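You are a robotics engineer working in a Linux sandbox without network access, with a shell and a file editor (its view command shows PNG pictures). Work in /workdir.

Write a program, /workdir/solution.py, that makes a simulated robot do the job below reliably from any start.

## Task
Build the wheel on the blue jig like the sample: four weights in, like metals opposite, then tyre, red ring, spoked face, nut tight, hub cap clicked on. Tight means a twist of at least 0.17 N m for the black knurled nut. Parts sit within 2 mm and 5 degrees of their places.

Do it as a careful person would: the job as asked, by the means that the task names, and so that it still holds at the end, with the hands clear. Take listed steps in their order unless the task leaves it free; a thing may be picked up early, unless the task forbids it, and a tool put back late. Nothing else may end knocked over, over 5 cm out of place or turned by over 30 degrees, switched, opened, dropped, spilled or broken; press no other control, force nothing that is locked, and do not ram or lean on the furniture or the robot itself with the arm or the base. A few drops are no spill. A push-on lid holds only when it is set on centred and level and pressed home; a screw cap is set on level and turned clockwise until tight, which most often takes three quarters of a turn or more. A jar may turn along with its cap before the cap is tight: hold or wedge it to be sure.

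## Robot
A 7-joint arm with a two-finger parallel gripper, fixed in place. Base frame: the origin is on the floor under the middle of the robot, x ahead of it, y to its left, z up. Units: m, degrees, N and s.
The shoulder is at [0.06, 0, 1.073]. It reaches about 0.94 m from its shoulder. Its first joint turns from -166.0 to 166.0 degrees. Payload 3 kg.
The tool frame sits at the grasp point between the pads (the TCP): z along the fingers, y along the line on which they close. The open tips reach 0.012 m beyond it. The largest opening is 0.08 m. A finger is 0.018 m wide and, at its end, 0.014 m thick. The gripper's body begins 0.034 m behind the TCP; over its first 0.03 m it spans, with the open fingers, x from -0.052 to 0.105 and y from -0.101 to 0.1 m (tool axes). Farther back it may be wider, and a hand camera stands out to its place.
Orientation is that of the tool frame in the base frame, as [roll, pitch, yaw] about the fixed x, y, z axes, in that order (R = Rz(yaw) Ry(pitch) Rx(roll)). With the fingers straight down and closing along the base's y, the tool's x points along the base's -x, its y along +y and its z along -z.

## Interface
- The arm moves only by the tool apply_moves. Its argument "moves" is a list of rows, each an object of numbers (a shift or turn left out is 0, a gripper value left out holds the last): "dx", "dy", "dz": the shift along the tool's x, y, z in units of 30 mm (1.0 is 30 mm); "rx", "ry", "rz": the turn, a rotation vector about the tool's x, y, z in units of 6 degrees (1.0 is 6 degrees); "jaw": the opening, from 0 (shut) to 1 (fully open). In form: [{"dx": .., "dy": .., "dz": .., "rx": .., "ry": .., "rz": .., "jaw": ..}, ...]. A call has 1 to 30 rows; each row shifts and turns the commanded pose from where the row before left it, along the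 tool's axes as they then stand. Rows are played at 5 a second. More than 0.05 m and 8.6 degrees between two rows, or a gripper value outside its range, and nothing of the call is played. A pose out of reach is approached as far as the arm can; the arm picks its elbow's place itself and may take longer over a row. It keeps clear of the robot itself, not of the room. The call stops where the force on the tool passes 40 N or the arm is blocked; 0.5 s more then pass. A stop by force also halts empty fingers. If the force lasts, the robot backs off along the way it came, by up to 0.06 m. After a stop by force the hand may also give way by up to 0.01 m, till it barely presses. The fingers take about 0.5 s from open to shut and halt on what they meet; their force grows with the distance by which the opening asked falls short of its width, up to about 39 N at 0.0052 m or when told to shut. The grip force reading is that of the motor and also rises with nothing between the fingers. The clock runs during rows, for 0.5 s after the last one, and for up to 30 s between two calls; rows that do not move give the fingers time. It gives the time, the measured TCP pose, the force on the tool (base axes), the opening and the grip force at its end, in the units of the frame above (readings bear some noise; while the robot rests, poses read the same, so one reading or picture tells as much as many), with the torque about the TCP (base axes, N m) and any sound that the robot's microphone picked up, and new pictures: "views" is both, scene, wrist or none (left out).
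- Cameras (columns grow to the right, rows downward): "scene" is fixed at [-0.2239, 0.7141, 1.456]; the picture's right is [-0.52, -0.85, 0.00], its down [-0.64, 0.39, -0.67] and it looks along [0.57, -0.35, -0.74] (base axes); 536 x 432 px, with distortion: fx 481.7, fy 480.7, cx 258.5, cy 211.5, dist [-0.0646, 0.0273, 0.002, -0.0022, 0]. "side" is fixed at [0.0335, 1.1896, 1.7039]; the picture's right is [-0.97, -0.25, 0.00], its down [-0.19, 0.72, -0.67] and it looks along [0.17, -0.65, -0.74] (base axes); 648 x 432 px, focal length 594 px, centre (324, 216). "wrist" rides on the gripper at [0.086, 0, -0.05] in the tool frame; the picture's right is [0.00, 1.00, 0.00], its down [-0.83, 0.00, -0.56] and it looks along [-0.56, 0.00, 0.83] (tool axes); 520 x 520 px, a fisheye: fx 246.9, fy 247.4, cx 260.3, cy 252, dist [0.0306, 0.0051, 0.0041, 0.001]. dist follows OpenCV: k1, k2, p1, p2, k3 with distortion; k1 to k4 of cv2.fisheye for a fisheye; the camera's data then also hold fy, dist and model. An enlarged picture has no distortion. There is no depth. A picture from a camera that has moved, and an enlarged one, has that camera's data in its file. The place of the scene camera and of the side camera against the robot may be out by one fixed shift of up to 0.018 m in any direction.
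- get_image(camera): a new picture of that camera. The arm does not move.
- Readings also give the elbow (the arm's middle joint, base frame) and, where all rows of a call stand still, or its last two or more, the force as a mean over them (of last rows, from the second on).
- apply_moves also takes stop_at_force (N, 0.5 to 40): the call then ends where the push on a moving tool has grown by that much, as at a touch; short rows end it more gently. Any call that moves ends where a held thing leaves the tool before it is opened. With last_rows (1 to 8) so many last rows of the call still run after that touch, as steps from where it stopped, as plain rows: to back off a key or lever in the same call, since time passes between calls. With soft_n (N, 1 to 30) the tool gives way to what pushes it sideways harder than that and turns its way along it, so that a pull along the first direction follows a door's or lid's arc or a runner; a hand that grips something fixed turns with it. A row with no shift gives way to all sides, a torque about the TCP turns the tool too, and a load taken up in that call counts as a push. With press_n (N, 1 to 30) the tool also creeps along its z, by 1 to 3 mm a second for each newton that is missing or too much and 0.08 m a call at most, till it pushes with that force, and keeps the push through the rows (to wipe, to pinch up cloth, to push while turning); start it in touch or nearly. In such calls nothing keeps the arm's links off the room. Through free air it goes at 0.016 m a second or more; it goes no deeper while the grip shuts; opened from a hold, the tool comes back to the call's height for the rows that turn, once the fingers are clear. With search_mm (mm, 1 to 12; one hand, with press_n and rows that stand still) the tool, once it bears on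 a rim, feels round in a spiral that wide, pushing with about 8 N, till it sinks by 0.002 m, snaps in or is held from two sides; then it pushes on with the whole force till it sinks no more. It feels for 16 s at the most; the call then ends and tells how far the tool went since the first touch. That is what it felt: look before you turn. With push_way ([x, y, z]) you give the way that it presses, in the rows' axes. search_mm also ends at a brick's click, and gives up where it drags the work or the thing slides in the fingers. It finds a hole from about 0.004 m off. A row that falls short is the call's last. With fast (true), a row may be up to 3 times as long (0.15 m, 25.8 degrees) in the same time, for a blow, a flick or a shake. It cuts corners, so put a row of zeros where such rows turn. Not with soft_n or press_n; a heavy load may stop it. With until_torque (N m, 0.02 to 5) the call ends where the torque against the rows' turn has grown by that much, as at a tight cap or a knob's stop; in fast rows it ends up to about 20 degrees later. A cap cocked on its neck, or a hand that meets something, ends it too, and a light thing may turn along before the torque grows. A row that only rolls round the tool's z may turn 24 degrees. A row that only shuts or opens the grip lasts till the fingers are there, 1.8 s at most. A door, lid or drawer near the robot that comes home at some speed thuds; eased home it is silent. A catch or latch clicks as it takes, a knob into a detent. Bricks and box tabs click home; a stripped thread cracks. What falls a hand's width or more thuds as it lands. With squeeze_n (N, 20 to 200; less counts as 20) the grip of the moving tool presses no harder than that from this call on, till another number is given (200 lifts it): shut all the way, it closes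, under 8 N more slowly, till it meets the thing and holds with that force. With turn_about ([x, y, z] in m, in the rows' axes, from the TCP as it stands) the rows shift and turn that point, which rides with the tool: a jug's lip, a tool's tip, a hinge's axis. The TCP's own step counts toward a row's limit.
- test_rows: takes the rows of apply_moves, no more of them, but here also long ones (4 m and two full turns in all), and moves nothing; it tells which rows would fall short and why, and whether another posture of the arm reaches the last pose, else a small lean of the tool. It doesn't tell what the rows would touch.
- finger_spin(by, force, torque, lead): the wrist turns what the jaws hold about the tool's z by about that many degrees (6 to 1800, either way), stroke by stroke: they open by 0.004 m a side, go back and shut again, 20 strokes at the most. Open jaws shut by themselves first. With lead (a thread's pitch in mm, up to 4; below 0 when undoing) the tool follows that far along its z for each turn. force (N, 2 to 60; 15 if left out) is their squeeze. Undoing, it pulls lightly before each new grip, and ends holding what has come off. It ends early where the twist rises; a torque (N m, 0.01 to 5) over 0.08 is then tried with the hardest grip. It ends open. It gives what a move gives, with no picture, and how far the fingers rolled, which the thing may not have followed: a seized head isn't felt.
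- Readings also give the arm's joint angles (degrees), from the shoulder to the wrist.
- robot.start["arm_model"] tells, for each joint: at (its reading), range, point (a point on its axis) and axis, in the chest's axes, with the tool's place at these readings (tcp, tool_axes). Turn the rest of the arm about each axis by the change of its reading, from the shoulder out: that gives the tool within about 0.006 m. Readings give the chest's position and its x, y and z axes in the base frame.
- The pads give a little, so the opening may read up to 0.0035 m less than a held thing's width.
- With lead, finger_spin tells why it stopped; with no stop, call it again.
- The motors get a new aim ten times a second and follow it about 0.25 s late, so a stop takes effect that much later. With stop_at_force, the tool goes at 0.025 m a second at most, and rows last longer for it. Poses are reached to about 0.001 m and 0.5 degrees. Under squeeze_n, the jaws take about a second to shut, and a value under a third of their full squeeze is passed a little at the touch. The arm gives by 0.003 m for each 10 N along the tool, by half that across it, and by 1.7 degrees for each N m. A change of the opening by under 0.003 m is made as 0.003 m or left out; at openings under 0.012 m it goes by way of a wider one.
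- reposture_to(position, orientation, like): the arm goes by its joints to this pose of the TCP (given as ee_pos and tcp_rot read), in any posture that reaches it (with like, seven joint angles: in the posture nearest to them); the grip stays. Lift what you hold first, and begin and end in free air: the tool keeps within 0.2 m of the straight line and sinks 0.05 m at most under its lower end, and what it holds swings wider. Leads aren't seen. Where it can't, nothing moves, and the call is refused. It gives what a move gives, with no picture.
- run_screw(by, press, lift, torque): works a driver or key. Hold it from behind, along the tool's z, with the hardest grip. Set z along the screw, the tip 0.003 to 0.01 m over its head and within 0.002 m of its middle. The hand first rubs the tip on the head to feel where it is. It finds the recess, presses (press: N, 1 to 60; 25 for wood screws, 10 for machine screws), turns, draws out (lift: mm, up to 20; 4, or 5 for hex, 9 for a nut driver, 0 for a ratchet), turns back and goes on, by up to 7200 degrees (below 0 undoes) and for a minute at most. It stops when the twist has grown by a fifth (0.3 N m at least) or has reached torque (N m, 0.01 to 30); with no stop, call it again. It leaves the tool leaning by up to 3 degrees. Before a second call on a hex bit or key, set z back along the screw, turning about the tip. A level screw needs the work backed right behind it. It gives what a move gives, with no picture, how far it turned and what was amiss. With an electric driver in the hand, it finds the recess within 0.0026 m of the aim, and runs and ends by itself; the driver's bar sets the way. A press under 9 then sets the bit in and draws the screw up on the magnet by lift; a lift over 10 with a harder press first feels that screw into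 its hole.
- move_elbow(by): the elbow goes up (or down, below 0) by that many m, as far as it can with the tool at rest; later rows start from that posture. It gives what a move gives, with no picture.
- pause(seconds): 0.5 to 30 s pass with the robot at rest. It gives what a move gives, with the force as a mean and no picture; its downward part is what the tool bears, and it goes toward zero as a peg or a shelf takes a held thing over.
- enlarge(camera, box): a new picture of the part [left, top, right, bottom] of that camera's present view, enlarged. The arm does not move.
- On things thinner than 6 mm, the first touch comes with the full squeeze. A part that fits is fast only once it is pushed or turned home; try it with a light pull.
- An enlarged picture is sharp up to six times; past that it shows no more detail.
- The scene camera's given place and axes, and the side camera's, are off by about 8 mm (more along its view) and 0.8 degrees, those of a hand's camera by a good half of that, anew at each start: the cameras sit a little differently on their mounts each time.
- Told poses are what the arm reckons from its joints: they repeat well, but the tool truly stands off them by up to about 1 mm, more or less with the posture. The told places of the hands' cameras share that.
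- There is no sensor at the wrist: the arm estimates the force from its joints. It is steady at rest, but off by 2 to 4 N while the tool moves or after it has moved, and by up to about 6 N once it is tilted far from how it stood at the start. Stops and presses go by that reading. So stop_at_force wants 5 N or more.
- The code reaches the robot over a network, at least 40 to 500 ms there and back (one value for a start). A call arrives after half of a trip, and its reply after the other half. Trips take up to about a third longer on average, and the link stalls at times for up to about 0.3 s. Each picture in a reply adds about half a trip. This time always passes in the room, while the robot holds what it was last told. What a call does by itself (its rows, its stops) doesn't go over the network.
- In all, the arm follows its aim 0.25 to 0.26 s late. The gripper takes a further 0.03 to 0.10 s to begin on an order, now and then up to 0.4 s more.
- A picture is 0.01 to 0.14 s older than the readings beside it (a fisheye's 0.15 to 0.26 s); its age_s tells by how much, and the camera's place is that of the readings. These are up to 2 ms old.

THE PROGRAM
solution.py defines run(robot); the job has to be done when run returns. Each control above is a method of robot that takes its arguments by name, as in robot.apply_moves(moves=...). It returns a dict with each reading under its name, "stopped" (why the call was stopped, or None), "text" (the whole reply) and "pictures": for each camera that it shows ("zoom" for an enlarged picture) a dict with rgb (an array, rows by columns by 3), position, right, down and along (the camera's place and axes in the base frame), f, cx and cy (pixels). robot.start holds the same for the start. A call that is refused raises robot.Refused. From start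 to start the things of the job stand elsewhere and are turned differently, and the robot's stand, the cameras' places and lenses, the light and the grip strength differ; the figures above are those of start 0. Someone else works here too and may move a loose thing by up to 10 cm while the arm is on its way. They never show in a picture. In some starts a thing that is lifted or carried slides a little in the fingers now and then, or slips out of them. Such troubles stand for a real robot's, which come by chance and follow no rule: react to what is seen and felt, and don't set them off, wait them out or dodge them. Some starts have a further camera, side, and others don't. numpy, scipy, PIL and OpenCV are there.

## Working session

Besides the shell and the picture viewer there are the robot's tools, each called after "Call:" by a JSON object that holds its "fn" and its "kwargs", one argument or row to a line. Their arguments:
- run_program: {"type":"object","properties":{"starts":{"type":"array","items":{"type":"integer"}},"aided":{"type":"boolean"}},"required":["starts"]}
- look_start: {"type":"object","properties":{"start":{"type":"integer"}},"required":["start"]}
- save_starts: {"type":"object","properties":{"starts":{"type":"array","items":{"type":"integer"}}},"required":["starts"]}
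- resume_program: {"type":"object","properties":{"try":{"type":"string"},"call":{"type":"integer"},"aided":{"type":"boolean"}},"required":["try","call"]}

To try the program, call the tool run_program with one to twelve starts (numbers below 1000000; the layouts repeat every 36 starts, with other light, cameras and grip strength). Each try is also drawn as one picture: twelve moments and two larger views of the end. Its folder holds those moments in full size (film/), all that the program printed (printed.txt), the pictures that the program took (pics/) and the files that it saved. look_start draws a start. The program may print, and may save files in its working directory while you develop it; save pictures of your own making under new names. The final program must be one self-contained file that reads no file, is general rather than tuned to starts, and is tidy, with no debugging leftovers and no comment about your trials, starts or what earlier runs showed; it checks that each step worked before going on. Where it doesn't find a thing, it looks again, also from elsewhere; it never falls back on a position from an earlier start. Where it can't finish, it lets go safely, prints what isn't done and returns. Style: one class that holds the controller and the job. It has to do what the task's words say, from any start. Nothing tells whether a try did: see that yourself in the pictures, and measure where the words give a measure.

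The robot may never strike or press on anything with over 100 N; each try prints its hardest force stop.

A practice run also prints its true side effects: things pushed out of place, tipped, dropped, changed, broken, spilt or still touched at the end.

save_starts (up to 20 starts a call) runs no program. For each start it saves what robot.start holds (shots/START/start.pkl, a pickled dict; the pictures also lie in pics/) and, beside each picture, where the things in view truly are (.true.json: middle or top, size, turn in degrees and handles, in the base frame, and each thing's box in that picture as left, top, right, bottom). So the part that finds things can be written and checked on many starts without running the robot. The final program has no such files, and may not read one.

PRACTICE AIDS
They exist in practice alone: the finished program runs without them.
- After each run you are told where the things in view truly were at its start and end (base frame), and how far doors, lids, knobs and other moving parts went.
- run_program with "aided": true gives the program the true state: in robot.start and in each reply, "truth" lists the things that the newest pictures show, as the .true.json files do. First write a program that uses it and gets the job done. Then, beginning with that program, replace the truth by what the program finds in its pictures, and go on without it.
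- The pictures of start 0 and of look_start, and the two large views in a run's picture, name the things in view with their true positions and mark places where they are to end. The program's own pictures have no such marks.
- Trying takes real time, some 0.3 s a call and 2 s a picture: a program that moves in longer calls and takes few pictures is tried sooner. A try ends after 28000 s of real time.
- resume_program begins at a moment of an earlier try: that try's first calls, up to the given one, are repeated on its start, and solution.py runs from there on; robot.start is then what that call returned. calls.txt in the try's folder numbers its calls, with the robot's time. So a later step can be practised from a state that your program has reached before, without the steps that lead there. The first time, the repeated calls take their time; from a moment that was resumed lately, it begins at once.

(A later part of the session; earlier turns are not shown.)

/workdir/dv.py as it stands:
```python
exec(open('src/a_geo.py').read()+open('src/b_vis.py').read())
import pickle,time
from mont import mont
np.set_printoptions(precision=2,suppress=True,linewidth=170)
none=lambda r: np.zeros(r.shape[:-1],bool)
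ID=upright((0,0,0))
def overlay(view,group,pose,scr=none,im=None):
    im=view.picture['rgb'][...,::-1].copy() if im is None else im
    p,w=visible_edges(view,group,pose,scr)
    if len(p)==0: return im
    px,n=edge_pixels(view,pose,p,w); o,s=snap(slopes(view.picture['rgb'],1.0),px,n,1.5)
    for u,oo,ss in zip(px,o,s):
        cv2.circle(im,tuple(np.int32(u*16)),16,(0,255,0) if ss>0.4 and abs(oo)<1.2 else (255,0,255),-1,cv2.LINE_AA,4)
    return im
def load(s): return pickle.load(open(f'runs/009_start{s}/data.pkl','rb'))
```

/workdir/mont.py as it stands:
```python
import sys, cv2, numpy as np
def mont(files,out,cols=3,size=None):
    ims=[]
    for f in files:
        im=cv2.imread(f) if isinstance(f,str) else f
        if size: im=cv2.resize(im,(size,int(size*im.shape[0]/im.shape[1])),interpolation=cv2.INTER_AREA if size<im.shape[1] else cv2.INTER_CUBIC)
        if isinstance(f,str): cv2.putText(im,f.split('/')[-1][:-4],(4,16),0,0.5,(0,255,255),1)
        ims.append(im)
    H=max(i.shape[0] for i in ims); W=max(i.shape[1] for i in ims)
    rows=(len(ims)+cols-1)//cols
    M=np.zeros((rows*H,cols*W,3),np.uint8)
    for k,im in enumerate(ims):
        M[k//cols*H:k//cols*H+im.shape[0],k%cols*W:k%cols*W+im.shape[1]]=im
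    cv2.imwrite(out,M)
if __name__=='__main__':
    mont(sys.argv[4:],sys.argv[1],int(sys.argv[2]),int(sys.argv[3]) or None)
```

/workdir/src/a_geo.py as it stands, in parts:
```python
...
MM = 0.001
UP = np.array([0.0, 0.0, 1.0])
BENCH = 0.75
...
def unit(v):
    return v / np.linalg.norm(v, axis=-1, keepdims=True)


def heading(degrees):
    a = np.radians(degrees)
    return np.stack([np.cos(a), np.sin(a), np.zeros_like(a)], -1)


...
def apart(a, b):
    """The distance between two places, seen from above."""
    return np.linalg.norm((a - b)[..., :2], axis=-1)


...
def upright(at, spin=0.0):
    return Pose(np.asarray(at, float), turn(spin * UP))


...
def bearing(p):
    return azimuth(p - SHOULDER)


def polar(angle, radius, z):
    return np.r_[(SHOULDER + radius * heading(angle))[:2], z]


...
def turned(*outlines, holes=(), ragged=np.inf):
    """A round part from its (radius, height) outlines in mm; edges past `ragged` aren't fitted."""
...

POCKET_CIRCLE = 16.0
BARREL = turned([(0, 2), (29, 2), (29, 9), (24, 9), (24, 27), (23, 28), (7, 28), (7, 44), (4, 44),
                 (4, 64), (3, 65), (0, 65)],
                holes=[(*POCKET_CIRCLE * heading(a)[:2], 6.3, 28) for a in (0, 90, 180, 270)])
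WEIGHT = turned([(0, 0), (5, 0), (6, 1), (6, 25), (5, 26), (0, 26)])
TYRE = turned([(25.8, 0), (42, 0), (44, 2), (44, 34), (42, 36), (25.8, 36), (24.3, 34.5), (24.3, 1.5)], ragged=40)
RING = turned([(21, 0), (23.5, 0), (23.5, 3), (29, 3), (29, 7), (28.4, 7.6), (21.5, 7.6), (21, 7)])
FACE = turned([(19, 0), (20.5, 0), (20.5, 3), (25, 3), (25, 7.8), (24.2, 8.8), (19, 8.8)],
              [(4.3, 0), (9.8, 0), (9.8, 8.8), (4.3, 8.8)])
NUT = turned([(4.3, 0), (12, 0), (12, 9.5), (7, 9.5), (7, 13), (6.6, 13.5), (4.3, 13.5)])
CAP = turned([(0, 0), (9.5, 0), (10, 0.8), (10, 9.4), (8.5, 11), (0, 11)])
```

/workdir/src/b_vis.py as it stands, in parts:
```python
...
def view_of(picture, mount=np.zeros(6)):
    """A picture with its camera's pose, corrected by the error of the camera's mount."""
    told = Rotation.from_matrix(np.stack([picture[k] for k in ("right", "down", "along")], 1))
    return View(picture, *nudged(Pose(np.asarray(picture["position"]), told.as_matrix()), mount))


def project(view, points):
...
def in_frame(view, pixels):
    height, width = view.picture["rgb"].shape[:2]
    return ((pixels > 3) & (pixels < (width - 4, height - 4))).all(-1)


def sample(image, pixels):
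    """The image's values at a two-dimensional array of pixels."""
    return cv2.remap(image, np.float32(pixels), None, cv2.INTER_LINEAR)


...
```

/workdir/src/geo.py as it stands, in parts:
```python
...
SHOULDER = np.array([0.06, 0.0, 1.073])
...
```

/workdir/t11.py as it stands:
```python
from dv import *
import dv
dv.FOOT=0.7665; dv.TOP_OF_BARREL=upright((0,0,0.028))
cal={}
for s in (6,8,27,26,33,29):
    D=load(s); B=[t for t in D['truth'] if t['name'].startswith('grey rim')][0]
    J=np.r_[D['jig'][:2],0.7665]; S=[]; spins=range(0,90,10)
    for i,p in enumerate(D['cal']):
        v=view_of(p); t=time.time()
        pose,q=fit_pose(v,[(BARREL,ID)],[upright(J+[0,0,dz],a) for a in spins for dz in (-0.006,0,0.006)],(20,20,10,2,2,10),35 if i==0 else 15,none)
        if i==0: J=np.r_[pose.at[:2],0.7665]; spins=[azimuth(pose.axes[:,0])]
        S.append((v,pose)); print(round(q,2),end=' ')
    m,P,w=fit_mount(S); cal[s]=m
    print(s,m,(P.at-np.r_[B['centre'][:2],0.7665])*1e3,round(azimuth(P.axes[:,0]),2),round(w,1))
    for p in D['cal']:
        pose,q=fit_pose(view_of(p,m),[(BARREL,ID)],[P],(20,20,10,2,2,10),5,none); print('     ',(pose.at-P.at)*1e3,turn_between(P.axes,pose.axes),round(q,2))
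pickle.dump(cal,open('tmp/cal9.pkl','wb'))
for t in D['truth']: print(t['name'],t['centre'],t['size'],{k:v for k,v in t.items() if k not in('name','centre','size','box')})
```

View /workdir/tmp/a.png

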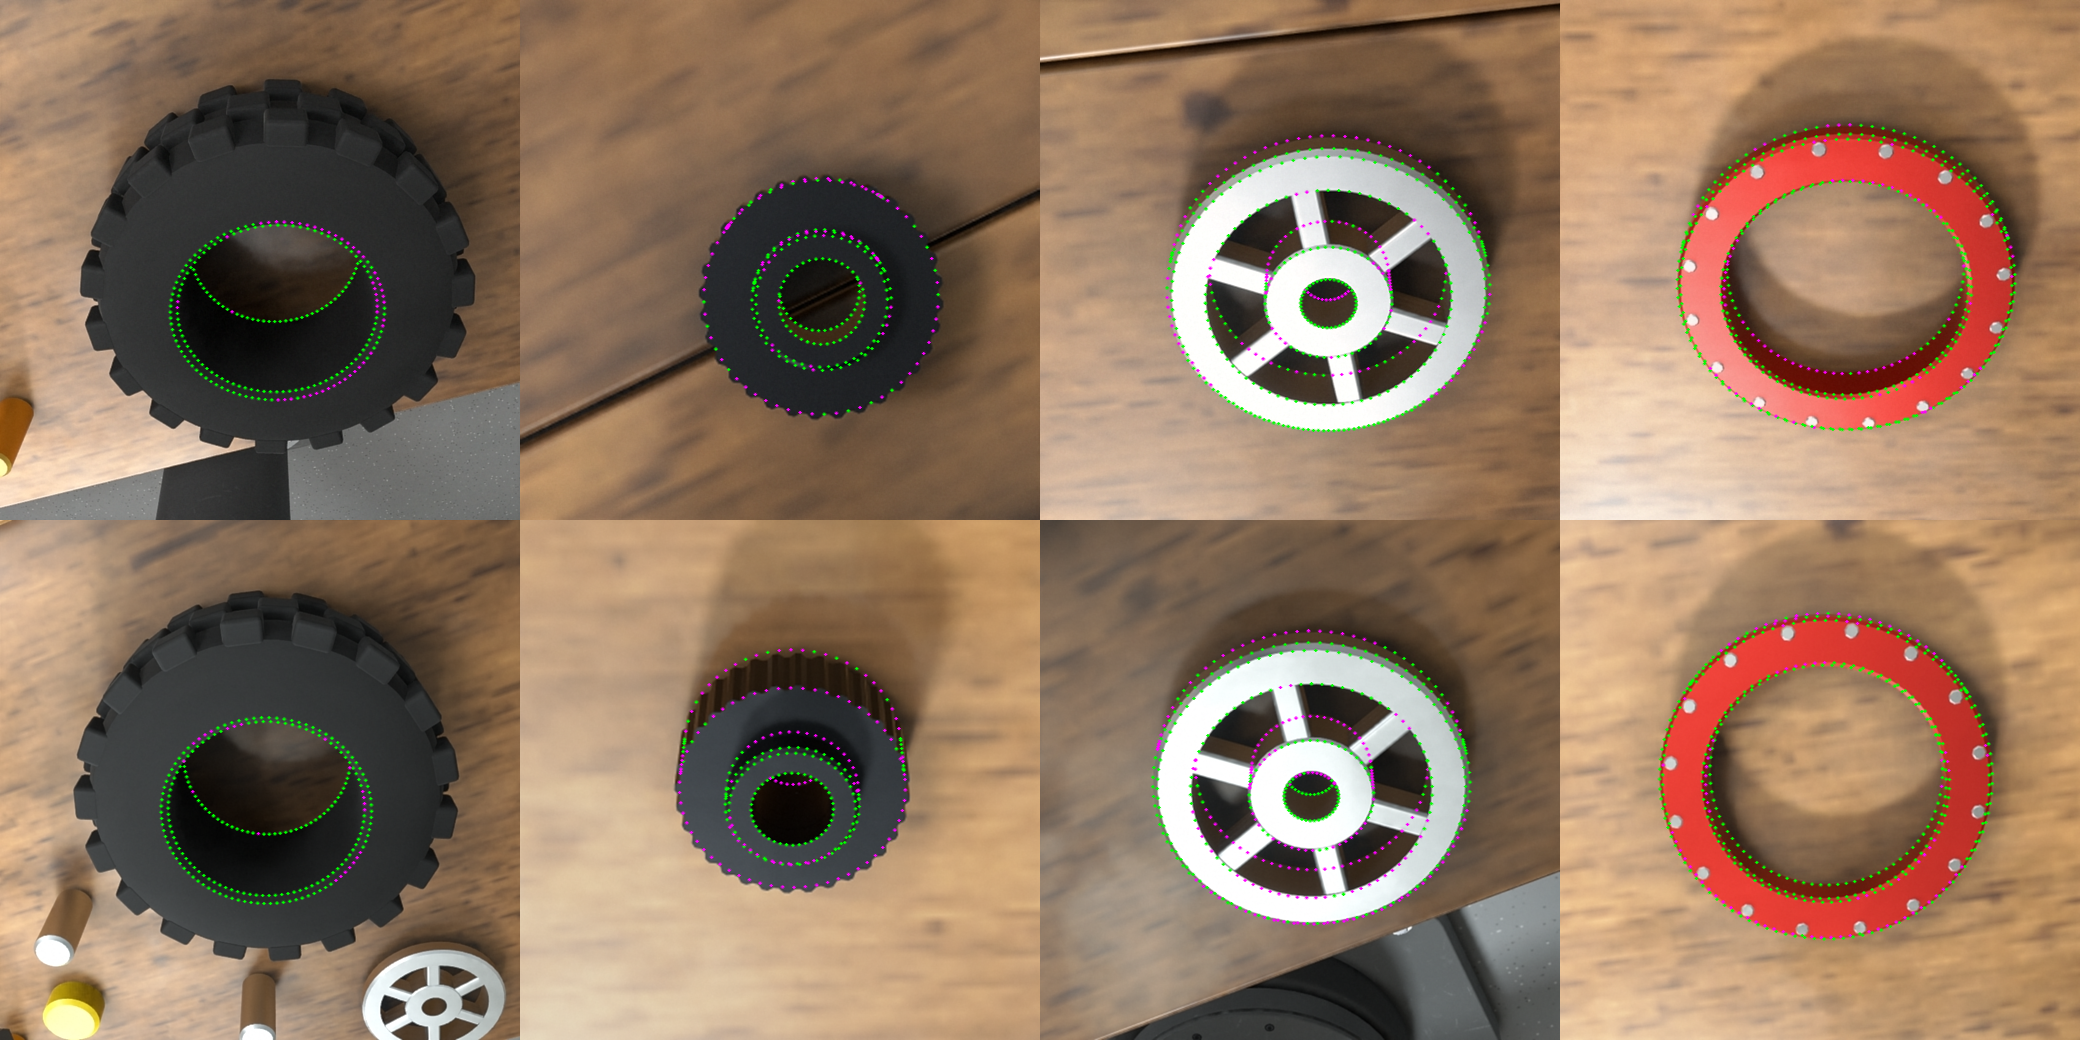

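```bash
cd /workdir && python3 - <<'E'
s=open('src/a_geo.py').read()
i=s.index('POCKET_CIRCLE =')
s=s[:i]+'''POCKET_CIRCLE = 16.0
BARREL = turned([(0, 3), (29, 3), (29, 10), (24, 10), (24, 28), (23, 29), (7, 29), (7, 45), (4, 45),
                 (4, 65), (3, 66), (0, 66)],
                holes=[(*POCKET_CIRCLE * heading(a)[:2], 6.3, 29) for a in (0, 90, 180, 270)])
WEIGHT = turned([(0, 0), (5, 0), (6, 1), (6, 25), (5, 26), (0, 26)])
TYRE = turned([(25.8, 0), (42, 0), (44, 2), (44, 34), (42, 36), (25.8, 36), (24.3, 34.5), (24.3, 1.5)], ragged=40)
RING = turned([(21, 0), (23.8, 0), (23.8, 3.5), (29, 3.5), (29, 7.3), (28.4, 8), (21.6, 8), (21, 7.3)])
FACE = turned([(19, 0), (20.6, 0), (20.6, 3.7), (25, 3.7), (25, 8), (24.2, 9), (19, 9)],
              [(4.4, 0), (10, 0), (10, 8.6), (9.6, 9), (4.4, 9)])
NUT = turned([(4.3, 0), (12, 0), (12, 10), (7, 10), (7, 13.1), (6.6, 13.5), (4.3, 13.5)])
CAP = turned([(0, 0), (9.2, 0), (10, 1), (10, 9.5), (8.5, 11), (0, 11)])
FOOT = BENCH + 16 * MM
TOP_OF_BARREL = upright(29 * MM * UP)
'''
open('src/a_geo.py','w').write(s)
E
sed -i '/^dv.FOOT/d; s/0.7665/0.766/g; $d' t11.py && python3 t11.py | grep -v '^  ' | cut -c25- && cat > t14.py <<'E'
from dv import *
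cal=pickle.load(open('tmp/cal9.pkl','rb'))
ims=[]
for s in (6,8,27,26,33,29):
    D=load(s); J=D['jig']; az=bearing(J)
    c=polar(az+10,0.70,0); g=np.arange(-0.35,0.35,0.001)
    X,Y=np.meshgrid(c[0]+g,c[1]-g); tot=0; W=1e-6
    P=np.stack([X,Y,X*0+0.76],-1)
    for p,_ in D['survey']:
        v=view_of(p,cal[s]); px=project(v,P)
        ok=in_frame(v,px)&(px[...,1]<320)&(np.hypot(px[...,0]-260,px[...,1]-252)<255)
        d=P-v.at; w=ok*(np.abs(d[...,2])/np.linalg.norm(d,axis=-1)**2/4)**6
        tot=tot+w[...,None]*sample(p['rgb'],px); W=W+w
    ims.append(np.uint8(tot/W[...,None])[...,::-1].copy())
mont(ims,'tmp/a.png',3,660)
E
python3 t14.py
```

```text
6 [ 1.76 -3.08  4.09 -0.05  0.1   0.37] [ 0.46  0.19 -0.02] 0.11 0.6
 8 [-2.78 -2.22 -1.44  0.1  -0.17  0.4 ] [0.44 0.82 0.  ] -0.06 0.6
 27 [-0.28  1.8  -6.66  0.14  0.29  0.09] [-0.69 -0.08  0.  ] -0.11 0.9
26 [ 0.81  1.98 -5.02  0.25 -0.33  0.1 ] [-0.47  1.26 -0.13] 0.24 1.5
 33 [  0.61   0.04 -10.16  -0.23  -0.13   0.24] [ 0.89 -1.08 -0.3 ] -0.2 1.8
29 [ 0.32 -3.09  5.22  0.02  0.21 -0.17] [ 1.46 -0.57  0.11] 44.9 1.0
```

View /workdir/tmp/a.png

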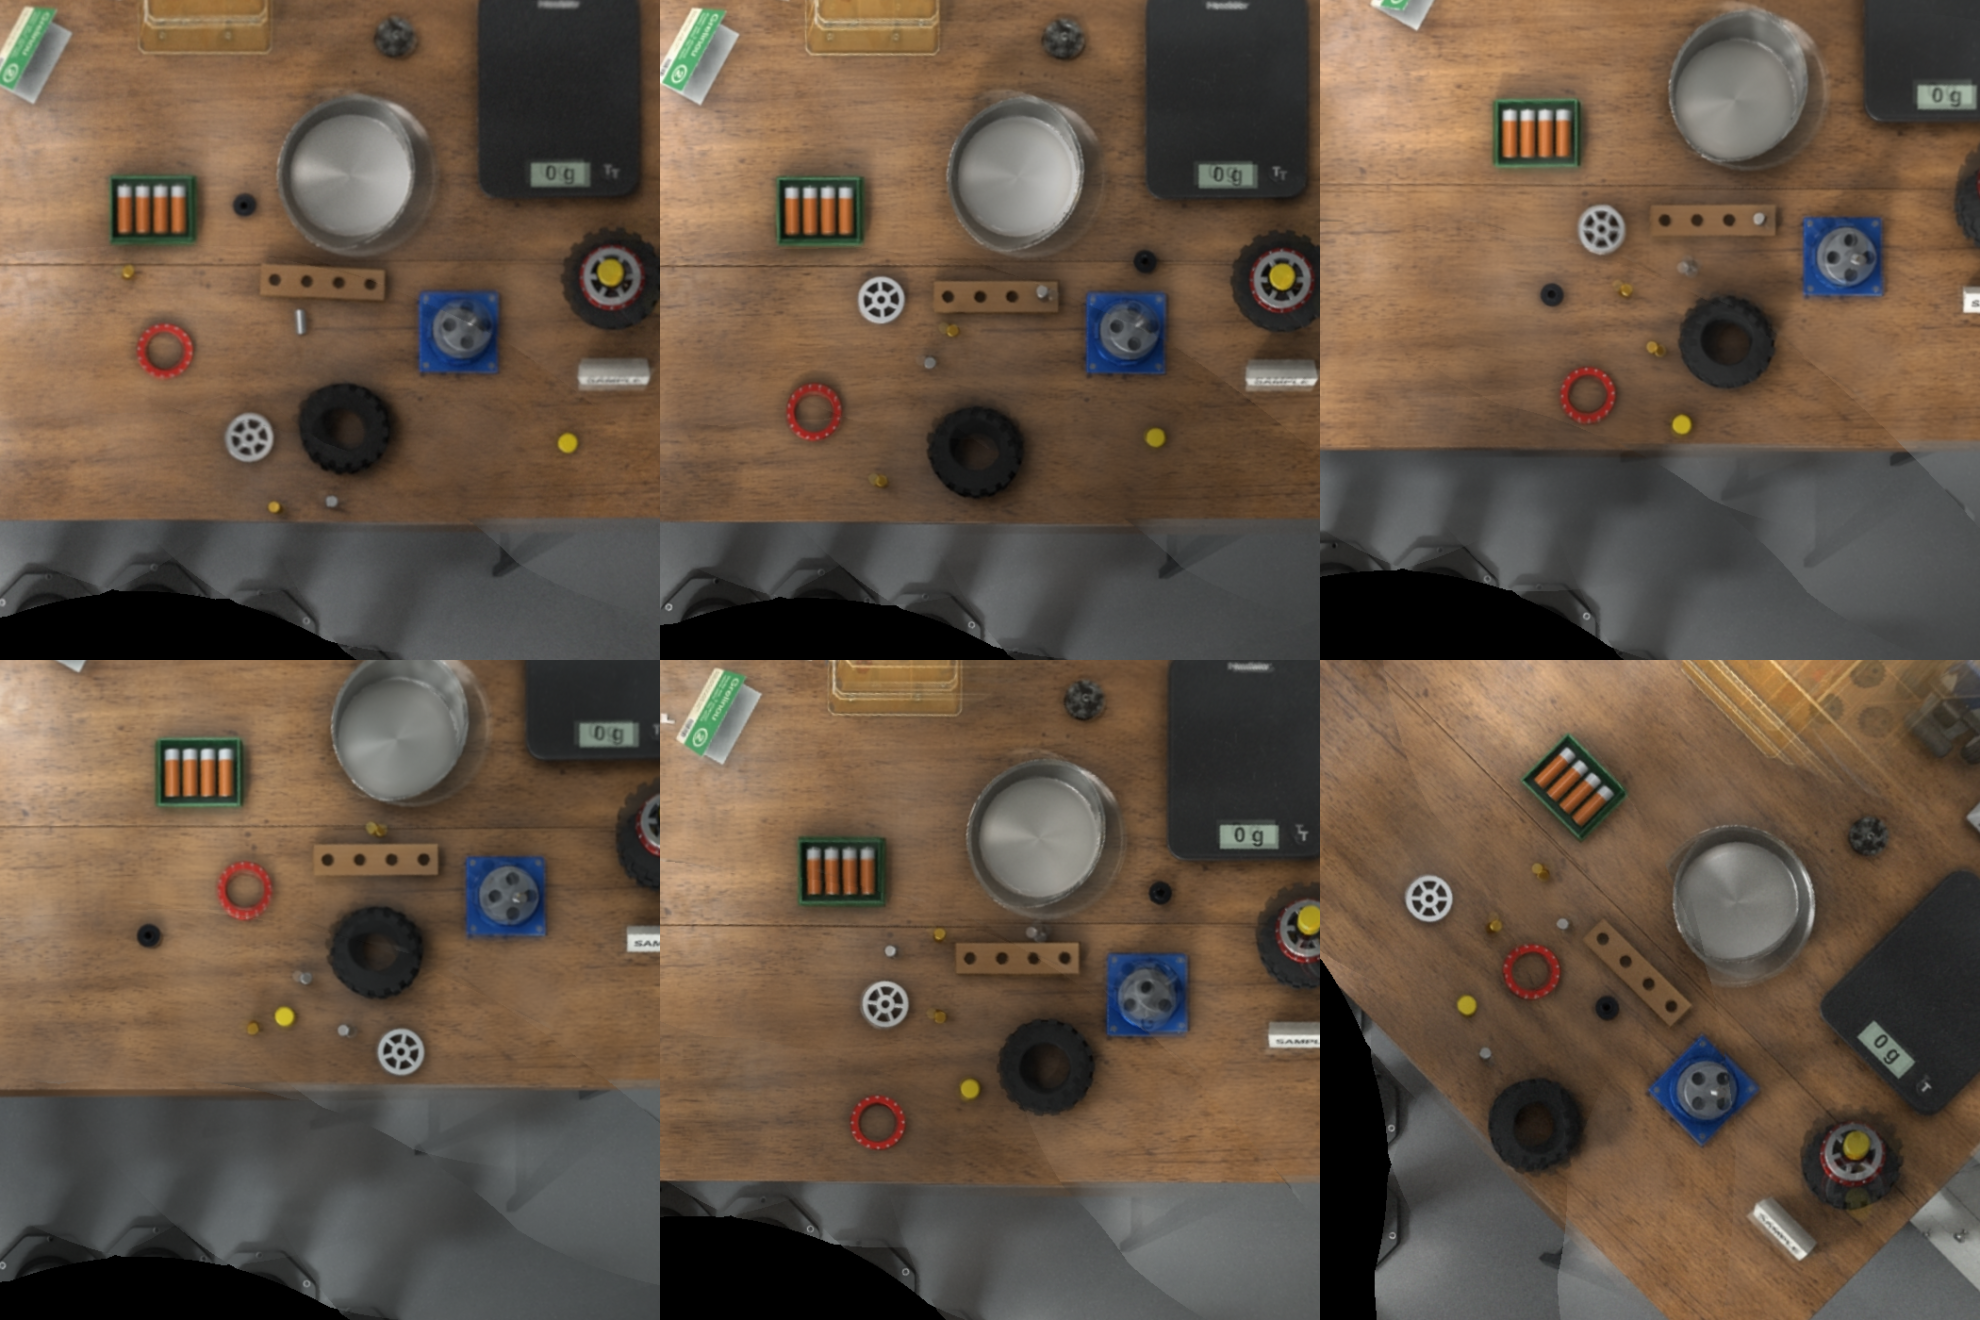

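```bash
cd /workdir && cat > t15.py <<'E'
from dv import *
cal=pickle.load(open('tmp/cal9.pkl','rb'))
R=dict(brass=(2,26),steel=(2,26),knobb=(34,36),red=(24,8),spoke=(22,9),black=(9.5,10),yello=(4,11))
st={}
for s in (6,8,27,26,33,29):
    D=load(s); J=D['jig']; az=bearing(J); ben=[]
    for p,tr in D['survey']:
        v=view_of(p,cal[s]); im=np.log(p['rgb'][:320].astype(np.float32)+4); u=im[...,0]-im[...,1]; w=im[...,2]-im[...,1]
        m=(u>0.15)&(w<-0.15); b=np.array([np.median(u[m]),np.median(w[m]),np.median(im[...,1][m])]); ben.append(b)
        F=np.stack([u,w,im[...,1]],-1)-b
        F=F.astype(np.float32)
        st.setdefault('bench',[]).append(np.percentile(F[m],[3,97],axis=0).ravel())
        for t,_,_ in D['close']:
            k=t['name'][:5].split()[0]; r,z=R[k]
            P=np.r_[t['centre'][:2],t['foot_top_z'][1]-0.001*(t['size'][2]*1e3-z)]+r*MM*heading(np.arange(0,360,30.))
            px=project(v,P); d=P.mean(0)-v.at
            if (px[:,1]<318).all() and in_frame(v,px).all() and np.hypot(*d[:2])<0.2: st.setdefault(k,[]).append(np.median(sample(F,px[None])[0],0))
    print(s,np.mean(ben,0),np.std(ben,0))
for k,L in st.items(): print(k,len(L),*np.percentile(np.array(L),[2,15,50,85,98],axis=0).T)
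E
python3 t15.py
```

```text
6 [ 0.28 -0.33  4.57] [0.   0.01 0.15]
8 [ 0.28 -0.33  4.51] [0.01 0.01 0.18]
27 [ 0.29 -0.34  4.63] [0.01 0.01 0.14]
26 [ 0.26 -0.33  4.62] [0.01 0.01 0.13]
33 [ 0.27 -0.34  4.55] [0.   0.01 0.11]
29 [ 0.27 -0.33  4.54] [0.01 0.01 0.14]
bench 72 [-0.11 -0.11 -0.1  -0.09 -0.08] [-0.34 -0.26 -0.14 -0.1  -0.09] [-0.91 -0.83 -0.73 -0.67 -0.55] [0.05 0.06 0.07 0.08 0.11] [0.13 0.14 0.15 0.17 0.18] [0.24 0.3  0.37 0.47 0.56]
red 16 [0.86 0.95 1.03 1.08 1.12] [0.11 0.13 0.17 0.19 0.21] [-1.41 -1.34 -0.77 -0.52 -0.2 ]
spoke 17 [-0.3  -0.3  -0.28 -0.27 -0.25] [0.29 0.31 0.32 0.33 0.34] [-0.02  0.04  0.39  0.91  1.09]
brass 35 [-0.24 -0.16 -0.05 -0.04 -0.03] [-0.69 -0.64 -0.56 -0.33 -0.14] [-0.34 -0.24  0.22  0.92  1.07]
knobb 15 [-0.3  -0.3  -0.29 -0.28 -0.26] [0.31 0.31 0.32 0.33 0.35] [-1.38 -1.1  -0.85 -0.73 -0.69]
steel 37 [-0.32 -0.31 -0.3  -0.28 -0.26] [0.31 0.31 0.32 0.34 0.35] [-0.22 -0.    0.42  0.85  1.09]
yello 20 [-0.18 -0.16 -0.15 -0.14 -0.14] [-1.54 -1.46 -1.25 -0.79 -0.5 ] [0.41 0.46 0.59 0.7  0.76]
black 17 [-0.33 -0.3  -0.28 -0.22 -0.11] [0.22 0.32 0.35 0.39 0.42] [-2.02 -1.88 -1.5  -0.64 -0.38]
```

```bash
cd /workdir && python3 - <<'E'
import json,glob,numpy as np
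seen={}
for s in range(36):
    T={}
    for f in glob.glob(f'shots/{s}/pics/*.true.json'):
        d=json.load(open(f)); d=d if isinstance(d,list) else d.get('things',d)
        for t in d: T[t['name']+str(t.get('centre'))]=t
    J=[t for t in T.values() if t['name'].startswith('grey rim')]
    if not J: continue
    J=np.array(J[0]['centre']); az=np.degrees(np.arctan2(J[1],J[0]-0.06))
    for t in T.values():
        if 'foot_top_z' in t and t['foot_top_z'][1]>0.835:
            c=t['centre']; r=np.hypot(c[0]-0.06,c[1])-np.hypot(*t['size'][:2])/2
            seen.setdefault(t['name'],[]).append((r,np.degrees(np.arctan2(c[1],c[0]-0.06))-az,t['foot_top_z'][1]))
for k,L in seen.items():
    L=np.array(L)
    if L[:,0].min()<1.1: print(k,len(L),'near edge r',L[:,0].min().round(2),'az',L[:,1].min().round(),L[:,1].max().round(),'top',L[:,2].max())
E
cat > src/c_map.py <<'E'


# ---------------------------------------------------------------- the bench from above

WOOD, DARK, GREY, RED, GOLD, DULL, SEEN = range(7)
LEVELS = np.array([3, 8, 14, 22, 32, 44, 58, 76, 100, 130, 170]) * MM
MAP_CELL = 3 * MM

# How each part looks from above: heights to look at, and bands (inner and outer radius, colour).
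LOOKS = {
    "tyre": ((36,), [(28, 41, DARK), (0, 22, DULL), (54, 62, WOOD)]),
    "ring": ((8,), [(22.5, 27.5, RED), (0, 16, DULL), (33, 38, WOOD)]),
    "face": ((9,), [(20, 24, GREY), (6, 9, GREY), (30, 35, WOOD)]),
    "nut": ((10,), [(5, 11, DARK), (17, 21, WOOD)]),
    "cap": ((11,), [(0, 8.5, GOLD), (16, 20, WOOD)]),
    "brass": ((27, 9), [(0, 4, GOLD), (15, 19, WOOD)]),
    "steel": ((27, 9), [(0, 4, GREY), (15, 19, WOOD)]),
}


def ramp(x, zero, one):
    return np.clip((x - zero) / (one - zero), 0.0, 1.0)


def colour_classes(view):
    """For each pixel of a wrist picture: how far it is wood, dark, grey, red, gold, dull and usable."""
    logs = np.log(cv2.GaussianBlur(np.float32(view.picture["rgb"]), (0, 0), 0.6) + 4)
    red, blue, light = logs[..., 0] - logs[..., 1], logs[..., 2] - logs[..., 1], logs[..., 1]
    rows, columns = np.indices(light.shape)
    usable = (rows < 322) & (np.hypot(rows - view.picture["cy"], columns - view.picture["cx"]) < 250)
    brown = usable & (red > 0.15) & (blue < -0.15)
    if brown.sum() > 2000:
        red, blue = red - np.median(red[brown]) + 0.28, blue - np.median(blue[brown]) - 0.33
        nearby = [cv2.GaussianBlur(np.float32(a), (0, 0), 18) for a in (brown * light, brown)]
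        light = light - (nearby[0] + 0.02 * np.median(light[brown])) / (nearby[1] + 0.02)
    neutral = ramp(blue, -0.17, -0.08) * ramp(red, 0.2, 0.1) * ramp(blue, 0.35, 0.2)
    wood = ramp(np.abs(red - 0.27), 0.22, 0.15) * ramp(np.abs(blue + 0.33), 0.28, 0.2)
    dark = ramp(light, -0.3, -0.55) * ramp(blue, -0.26, -0.14)
    gold = ramp(blue - 0.25 * light, -0.55, -0.7) * ramp(red, 0.45, 0.35)
    classes = wood * ramp(light, -1.0, -0.75), dark, neutral * ramp(light, -0.45, -0.2), ramp(red, 0.6, 0.85), gold
    dull = np.maximum(wood, ramp(light, -0.3, -0.55))
    return np.float32(np.stack([*classes, dull, np.ones_like(dull)], -1) * usable[..., None])


def grid_under(views, cell, margin):
    places = np.array([view.at[:2] for view in views])
    xs, ys = (np.arange(low - margin, high + margin, cell) for low, high in zip(places.min(0), places.max(0)))
    return np.stack(np.meshgrid(xs, ys, [BENCH]), -1)[:, :, 0]


def mosaic(views, colours, grid, height, sharpness):
    """The colour classes on a level plane, steep and near views counting the most."""
    total = np.zeros(grid.shape[:2] + (SEEN + 1,), np.float32)
    for view, classes in zip(views, colours):
        near = np.ix_(np.abs(grid[:, 0, 1] - view.at[1]) < 0.3, np.abs(grid[0, :, 0] - view.at[0]) < 0.3)
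        points = grid[near] + height * UP
        steep = unit(view.at - points)[..., 2:]
        total[near] += sample(classes, project(view, points)) * steep ** sharpness
    return total / (total[..., SEEN:] + 0.01 * 0.7 ** sharpness)


def candidates(views, kinds):
    """For each kind of part: (score, place) of the spots that look like it, the best first."""
    colours, cell, found = [colour_classes(view) for view in views], 1.25, {}
    grid = grid_under(views, cell * MM, 0.2)
    for kind in kinds:
        heights, bands = LOOKS[kind]
        best = 0.0
        for height in heights:
            plane, score = mosaic(views, colours, grid, height * MM, 10), 1.0 if height == heights[0] else 0.85
            for inner, outer, colour in bands:
                radii = np.hypot(*np.indices((2 * int(outer / cell) + 1,) * 2) - int(outer / cell)) * cell
                band = np.float32((radii >= inner) & (radii <= outer))
                share = cv2.filter2D(plane[..., colour], -1, band / band.sum())
                score = score * (ramp(share, 0.15, 0.75) if colour == WOOD else share)
            best = np.maximum(best, cv2.GaussianBlur(np.float32(score), (0, 0), 1.0))
        peaks = (best > 0.12) & (best == cv2.dilate(best, np.ones((29, 29))))
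        found[kind] = sorted(zip(best[peaks], grid[peaks]), key=lambda entry: -entry[0])
    return found


def bench_map(views):
    """Where the bench is, and how high things on it may stand: what no view sees wood through."""
    colours = [colour_classes(view) for view in views]
    grid = grid_under(views, MAP_CELL, 0.25)
    ground = mosaic(views, colours, grid, 0.0, 6)
    wood = cv2.morphologyEx(np.uint8(ground[..., WOOD] > 0.6), cv2.MORPH_OPEN, np.ones((5, 5)))
    labels = cv2.connectedComponents(wood)[1]
    largest = np.uint8(labels == 1 + np.bincount(labels.ravel(), minlength=2)[1:].argmax())
    bench = np.zeros_like(wood)
    if largest.any():
        cv2.fillConvexPoly(bench, cv2.convexHull(cv2.findNonZero(largest)), 1)
    standing, heights = cv2.erode(bench, np.ones((5, 5))) & (ground[..., SEEN] > 0.5), np.zeros(wood.shape, np.float32)
    for level, above in zip(LEVELS, np.r_[LEVELS[1:], 0.2]):
        standing = standing & (mosaic(views, colours, grid, level, 2)[..., WOOD] < 0.3)
        heights[standing > 0] = above
        standing = cv2.dilate(standing, np.ones((3, 3)))
    return SimpleNamespace(grid=grid, bench=bench, heights=heights)
E
sed -i "s|open('src/b_vis.py').read())|open('src/b_vis.py').read()+open('src/c_map.py').read())|" dv.py
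cat > t16.py <<'E'
from dv import *
cal=pickle.load(open('tmp/cal9.pkl','rb'))
K=dict(brass='brass',steel='steel',knobb='tyre',red='ring',spoke='face',black='nut',yello='cap')
ims=[]
for s in (6,8,27,26,33,29):
    D=load(s); V=[view_of(p,cal[s]) for p,_ in D['survey']]; t=time.time()
    C=candidates(V,LOOKS); t1=time.time()-t
    print(s,round(t1,1))
    for k,L in C.items():
        T=[np.array(t['centre']) for t,_,_ in D['close'] if K[t['name'][:5].split()[0]]==k]
        print('  ',k,' '.join(f"{sc:.2f}({min(apart(p,q) for q in T)*1e3:.0f})" for sc,p in L[:5]),end=';')
    print()
    M=bench_map(V)
    im=cv2.applyColorMap(np.uint8(255*np.sqrt(M.heights/0.2)),cv2.COLORMAP_TURBO); im[M.bench==0]//=2
    ims.append(im[::-1].copy())
mont(ims,'tmp/a.png',3,600)
E
python3 t16.py
```

```text
6 3.8
   tyre 0.48(3) 0.36(331) 0.30(559) 0.25(51) 0.24(391);   ring 0.84(0) 0.28(483) 0.18(437) 0.16(46) 0.16(45);   face 0.96(1) 0.65(518) 0.60(525) 0.43(382) 0.32(367);   nut 0.90(2) 0.48(262) 0.48(384) 0.41(380) 0.41(354);   cap 1.00(1) 0.54(317) 0.52(500) 0.30(589) 0.19(624);   brass 0.96(311) 0.94(1) 0.81(2) 0.32(330) 0.30(275);   steel 0.99(497) 0.99(514) 0.98(432) 0.96(2) 0.93(471);
8 3.7
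   tyre 0.66(3) 0.36(48) 0.29(541) 0.28(375) 0.24(436);   ring 0.87(0) 0.30(520) 0.20(478) 0.16(46) 0.16(46);   face 0.95(1) 0.62(366) 0.41(422) 0.32(266) 0.28(251);   nut 0.88(1) 0.48(634) 0.42(102) 0.40(288) 0.40(243);   cap 0.99(0) 0.54(296) 0.52(245) 0.35(539) 0.17(567);   brass 0.92(1) 0.89(1) 0.86(243) 0.35(366) 0.26(370);   steel 0.99(503) 0.97(2) 0.93(1) 0.92(431) 0.84(390);
27 4.0
   tyre 0.33(556) 0.29(616) 0.22(5) 0.19(265) 0.18(490);   ring 0.88(1) 0.22(604) 0.18(560) 0.17(46) 0.16(44);   face 0.92(1) 0.46(419) 0.34(280) 0.32(151) 0.30(173);   nut 0.94(1) 0.52(418) 0.50(453) 0.46(350) 0.42(544);   cap 1.00(1) 0.50(155) 0.46(85) 0.32(461) 0.15(504);   brass 0.96(1) 0.94(1) 0.85(84) 0.35(429) 0.17(352);   steel 0.96(1) 0.92(289) 0.90(2) 0.90(449) 0.83(235);
26 3.7
   tyre 0.55(3) 0.40(614) 0.33(530) 0.25(307) 0.25(262);   ring 0.81(2) 0.16(47) 0.15(46) 0.14(48);   face 0.95(0) 0.47(552) 0.46(298) 0.34(405) 0.32(290);   nut 0.91(1) 0.53(353) 0.49(292) 0.43(415) 0.43(514);   cap 0.99(1) 0.52(222) 0.46(35) 0.21(480);   brass 0.93(1) 0.91(1) 0.85(35) 0.25(317);   steel 0.96(1) 0.95(1) 0.92(465) 0.92(372) 0.85(435);
33 3.7
   tyre 0.45(2) 0.32(558) 0.24(248) 0.24(301) 0.24(421);   ring 0.88(2) 0.21(586) 0.18(545) 0.17(42) 0.17(46);   face 0.92(1) 0.86(523) 0.78(486) 0.71(417) 0.62(406);   nut 0.91(1) 0.50(624) 0.42(119) 0.41(53) 0.41(209);   cap 0.99(2) 0.55(166) 0.45(83) 0.35(504) 0.34(484);   brass 0.96(4) 0.95(1) 0.85(86) 0.37(312) 0.36(357);   steel 1.00(418) 0.94(1) 0.93(2) 0.88(329) 0.86(356);
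29 3.6
   tyre 0.40(591) 0.36(369) 0.31(5) 0.27(418) 0.19(338);   ring 0.88(1) 0.17(44) 0.17(45) 0.17(45) 0.16(47);   face 0.95(1) 0.53(607) 0.47(669) 0.44(455) 0.43(506);   nut 0.88(2) 0.69(473) 0.49(238) 0.45(498) 0.43(466);   cap 0.99(1) 0.56(89) 0.40(162) 0.35(476) 0.35(490);   brass 0.97(2) 0.96(89) 0.95(1) 0.53(321) 0.41(314);   steel 0.99(418) 0.93(1) 0.93(2) 0.92(372) 0.80(396);
```

View /workdir/tmp/a.png

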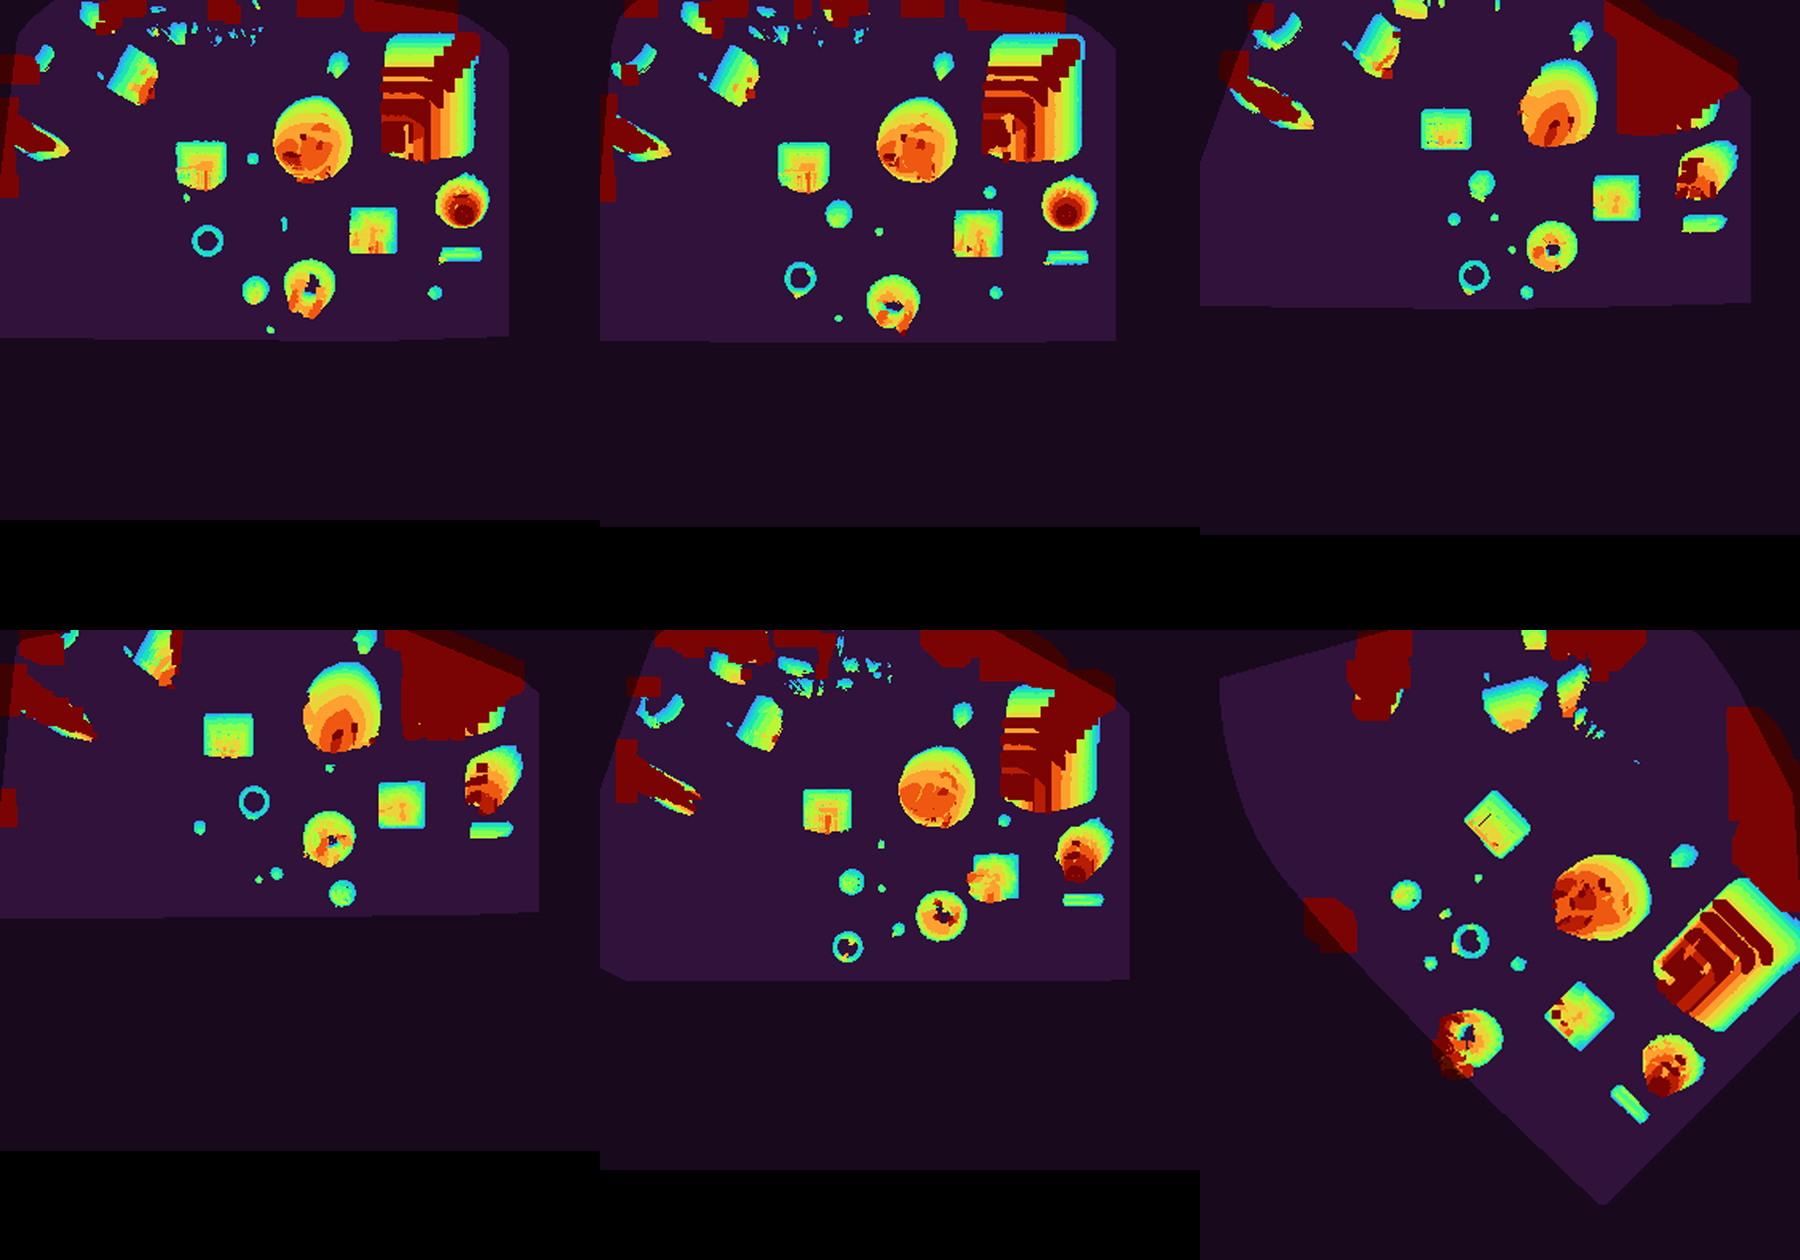

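```bash
cd /workdir && python3 - <<'E'
s=open('src/c_map.py').read()
s=s.replace('''        nearby = [cv2.GaussianBlur(np.float32(a), (0, 0), 18) for a in (brown * light, brown)]
        light = light - (nearby[0] + 0.02 * np.median(light[brown])) / (nearby[1] + 0.02)
''','''        light = light - np.median(light[brown])
''')
s=s.replace('''    classes = wood * ramp(light, -1.0, -0.75), dark,''','''    hole = ramp(cv2.morphologyEx(light, cv2.MORPH_BLACKHAT, np.ones((19, 19))), 0.5, 0.7)
    classes = wood * (1 - hole), dark,''')
s=s.replace('''(29, 29))))
''','''(29, 29)))) & (apart(grid, SHOULDER) < 0.93)
''')
s=s.replace('''    standing, heights = cv2.erode(bench, np.ones((5, 5))) & (ground[..., SEEN] > 0.5), np.zeros(wood.shape, np.float32)
    for level, above in zip(LEVELS, np.r_[LEVELS[1:], 0.2]):
        standing = standing & (mosaic(views, colours, grid, level, 2)[..., WOOD] < 0.3)
        heights[standing > 0] = above
        standing = cv2.dilate(standing, np.ones((3, 3)))
''','''    known = cv2.erode(bench & (ground[..., SEEN] > 0.9), np.ones((5, 5))) > 0
    standing = known & (mosaic(views, colours, grid, LEVELS[0], 10)[..., WOOD] < 0.45)
    heights = np.float32(standing * LEVELS[1])
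    for level, above in zip(LEVELS[1:], LEVELS[2:]):
        standing &= mosaic(views, colours, grid, level, 2)[..., WOOD] < 0.15
        heights[standing] = above
''').replace("bench=bench,","bench=known,").replace("[3, 8, 14, 22, 32, 44, 58, 76, 100, 130, 170]","[9, 16, 24, 34, 46, 60, 80, 110, 160]")
open('src/c_map.py','w').write(s)
E
sed -i 's/sc,p in L\[:5\]/sc,p in L[:4]/' t16.py; python3 t16.py; head -c 300 shots/6/pics/*scene.true.json
```

```text
6 3.9
   tyre 1.00(2) 0.53(563) 0.27(324) 0.23(264);   ring 0.85(0) 0.16(45) 0.16(45) 0.16(45);   face 0.92(1) 0.43(382) 0.31(366) 0.28(286);   nut 0.87(2) 0.54(401) 0.53(262) 0.51(294);   cap 1.00(1) 0.52(317) 0.50(500);   brass 0.96(311) 0.90(1) 0.85(3);   steel 0.93(2) 0.81(5) 0.77(357) 0.69(361);
8 3.5
   tyre 1.00(3) 0.53(543) 0.31(370) 0.24(310);   ring 0.87(0) 0.16(46) 0.16(46) 0.16(47);   face 0.94(1) 0.41(422) 0.31(266) 0.28(338);   nut 0.84(1) 0.54(658) 0.51(84) 0.48(240);   cap 0.99(0) 0.52(296) 0.49(245);   brass 0.93(1) 0.90(0) 0.86(243);   steel 0.97(2) 0.93(1) 0.75(293) 0.70(365);
27 3.6
   tyre 1.00(2) 0.49(564) 0.48(614) 0.23(507);   ring 0.88(1) 0.17(44) 0.17(46) 0.16(46);   face 0.89(1) 0.30(148) 0.28(168) 0.27(482);   nut 0.92(1) 0.58(396) 0.54(209) 0.48(453);   cap 1.00(1) 0.48(156) 0.44(86);   brass 0.94(2) 0.92(1) 0.85(86) 0.85(85);   steel 0.96(1) 0.90(2) 0.81(235) 0.66(101);
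26 3.7
   tyre 0.99(3) 0.21(234) 0.17(202) 0.16(137);   ring 0.82(2) 0.16(46) 0.15(46) 0.14(48);   face 0.92(0) 0.46(298) 0.31(288) 0.27(546);   nut 0.84(1) 0.47(260) 0.43(205) 0.42(280);   cap 0.99(1) 0.45(221) 0.44(35);   brass 0.92(1) 0.85(35) 0.84(1);   steel 0.95(1) 0.94(1) 0.92(372) 0.83(318);
33 3.8
   tyre 0.99(2) 0.59(563) 0.38(294) 0.34(250);   ring 0.88(2) 0.17(42) 0.17(46) 0.16(44);   face 0.90(1) 0.42(438) 0.27(207) 0.27(323);   nut 0.92(1) 0.51(235) 0.50(183) 0.48(195);   cap 0.99(2) 0.53(166) 0.43(83);   brass 0.94(4) 0.94(1) 0.85(86);   steel 0.93(2) 0.88(329) 0.87(3) 0.82(334);
29 3.6
   tyre 0.99(1) 0.51(591) 0.42(367) 0.38(337);   ring 0.89(1) 0.17(44) 0.17(45) 0.17(45);   face 0.91(0) 0.43(506) 0.36(343) 0.32(370);   nut 0.91(2) 0.51(238) 0.47(109) 0.43(499);   cap 0.99(1) 0.53(89) 0.37(162);   brass 0.96(89) 0.94(2) 0.92(1) 0.22(276);   steel 0.93(1) 0.93(2) 0.80(396) 0.71(391);
{"time_s": 0.0, "things": [{"name": "brass wheel weight", "centre": [0.043, 0.732, 0.763], "size": [0.012, 0.012, 0.026], "yaw": 5.0, "tilt": 0, "foot_top_z": [0.75, 0.776], "box": [294, 362, 302, 377]}, {"name": "brass wheel weight", "centre": [0.201, 0.483, 0.763], "size": [0.012, 0.012, 0.026], "
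```

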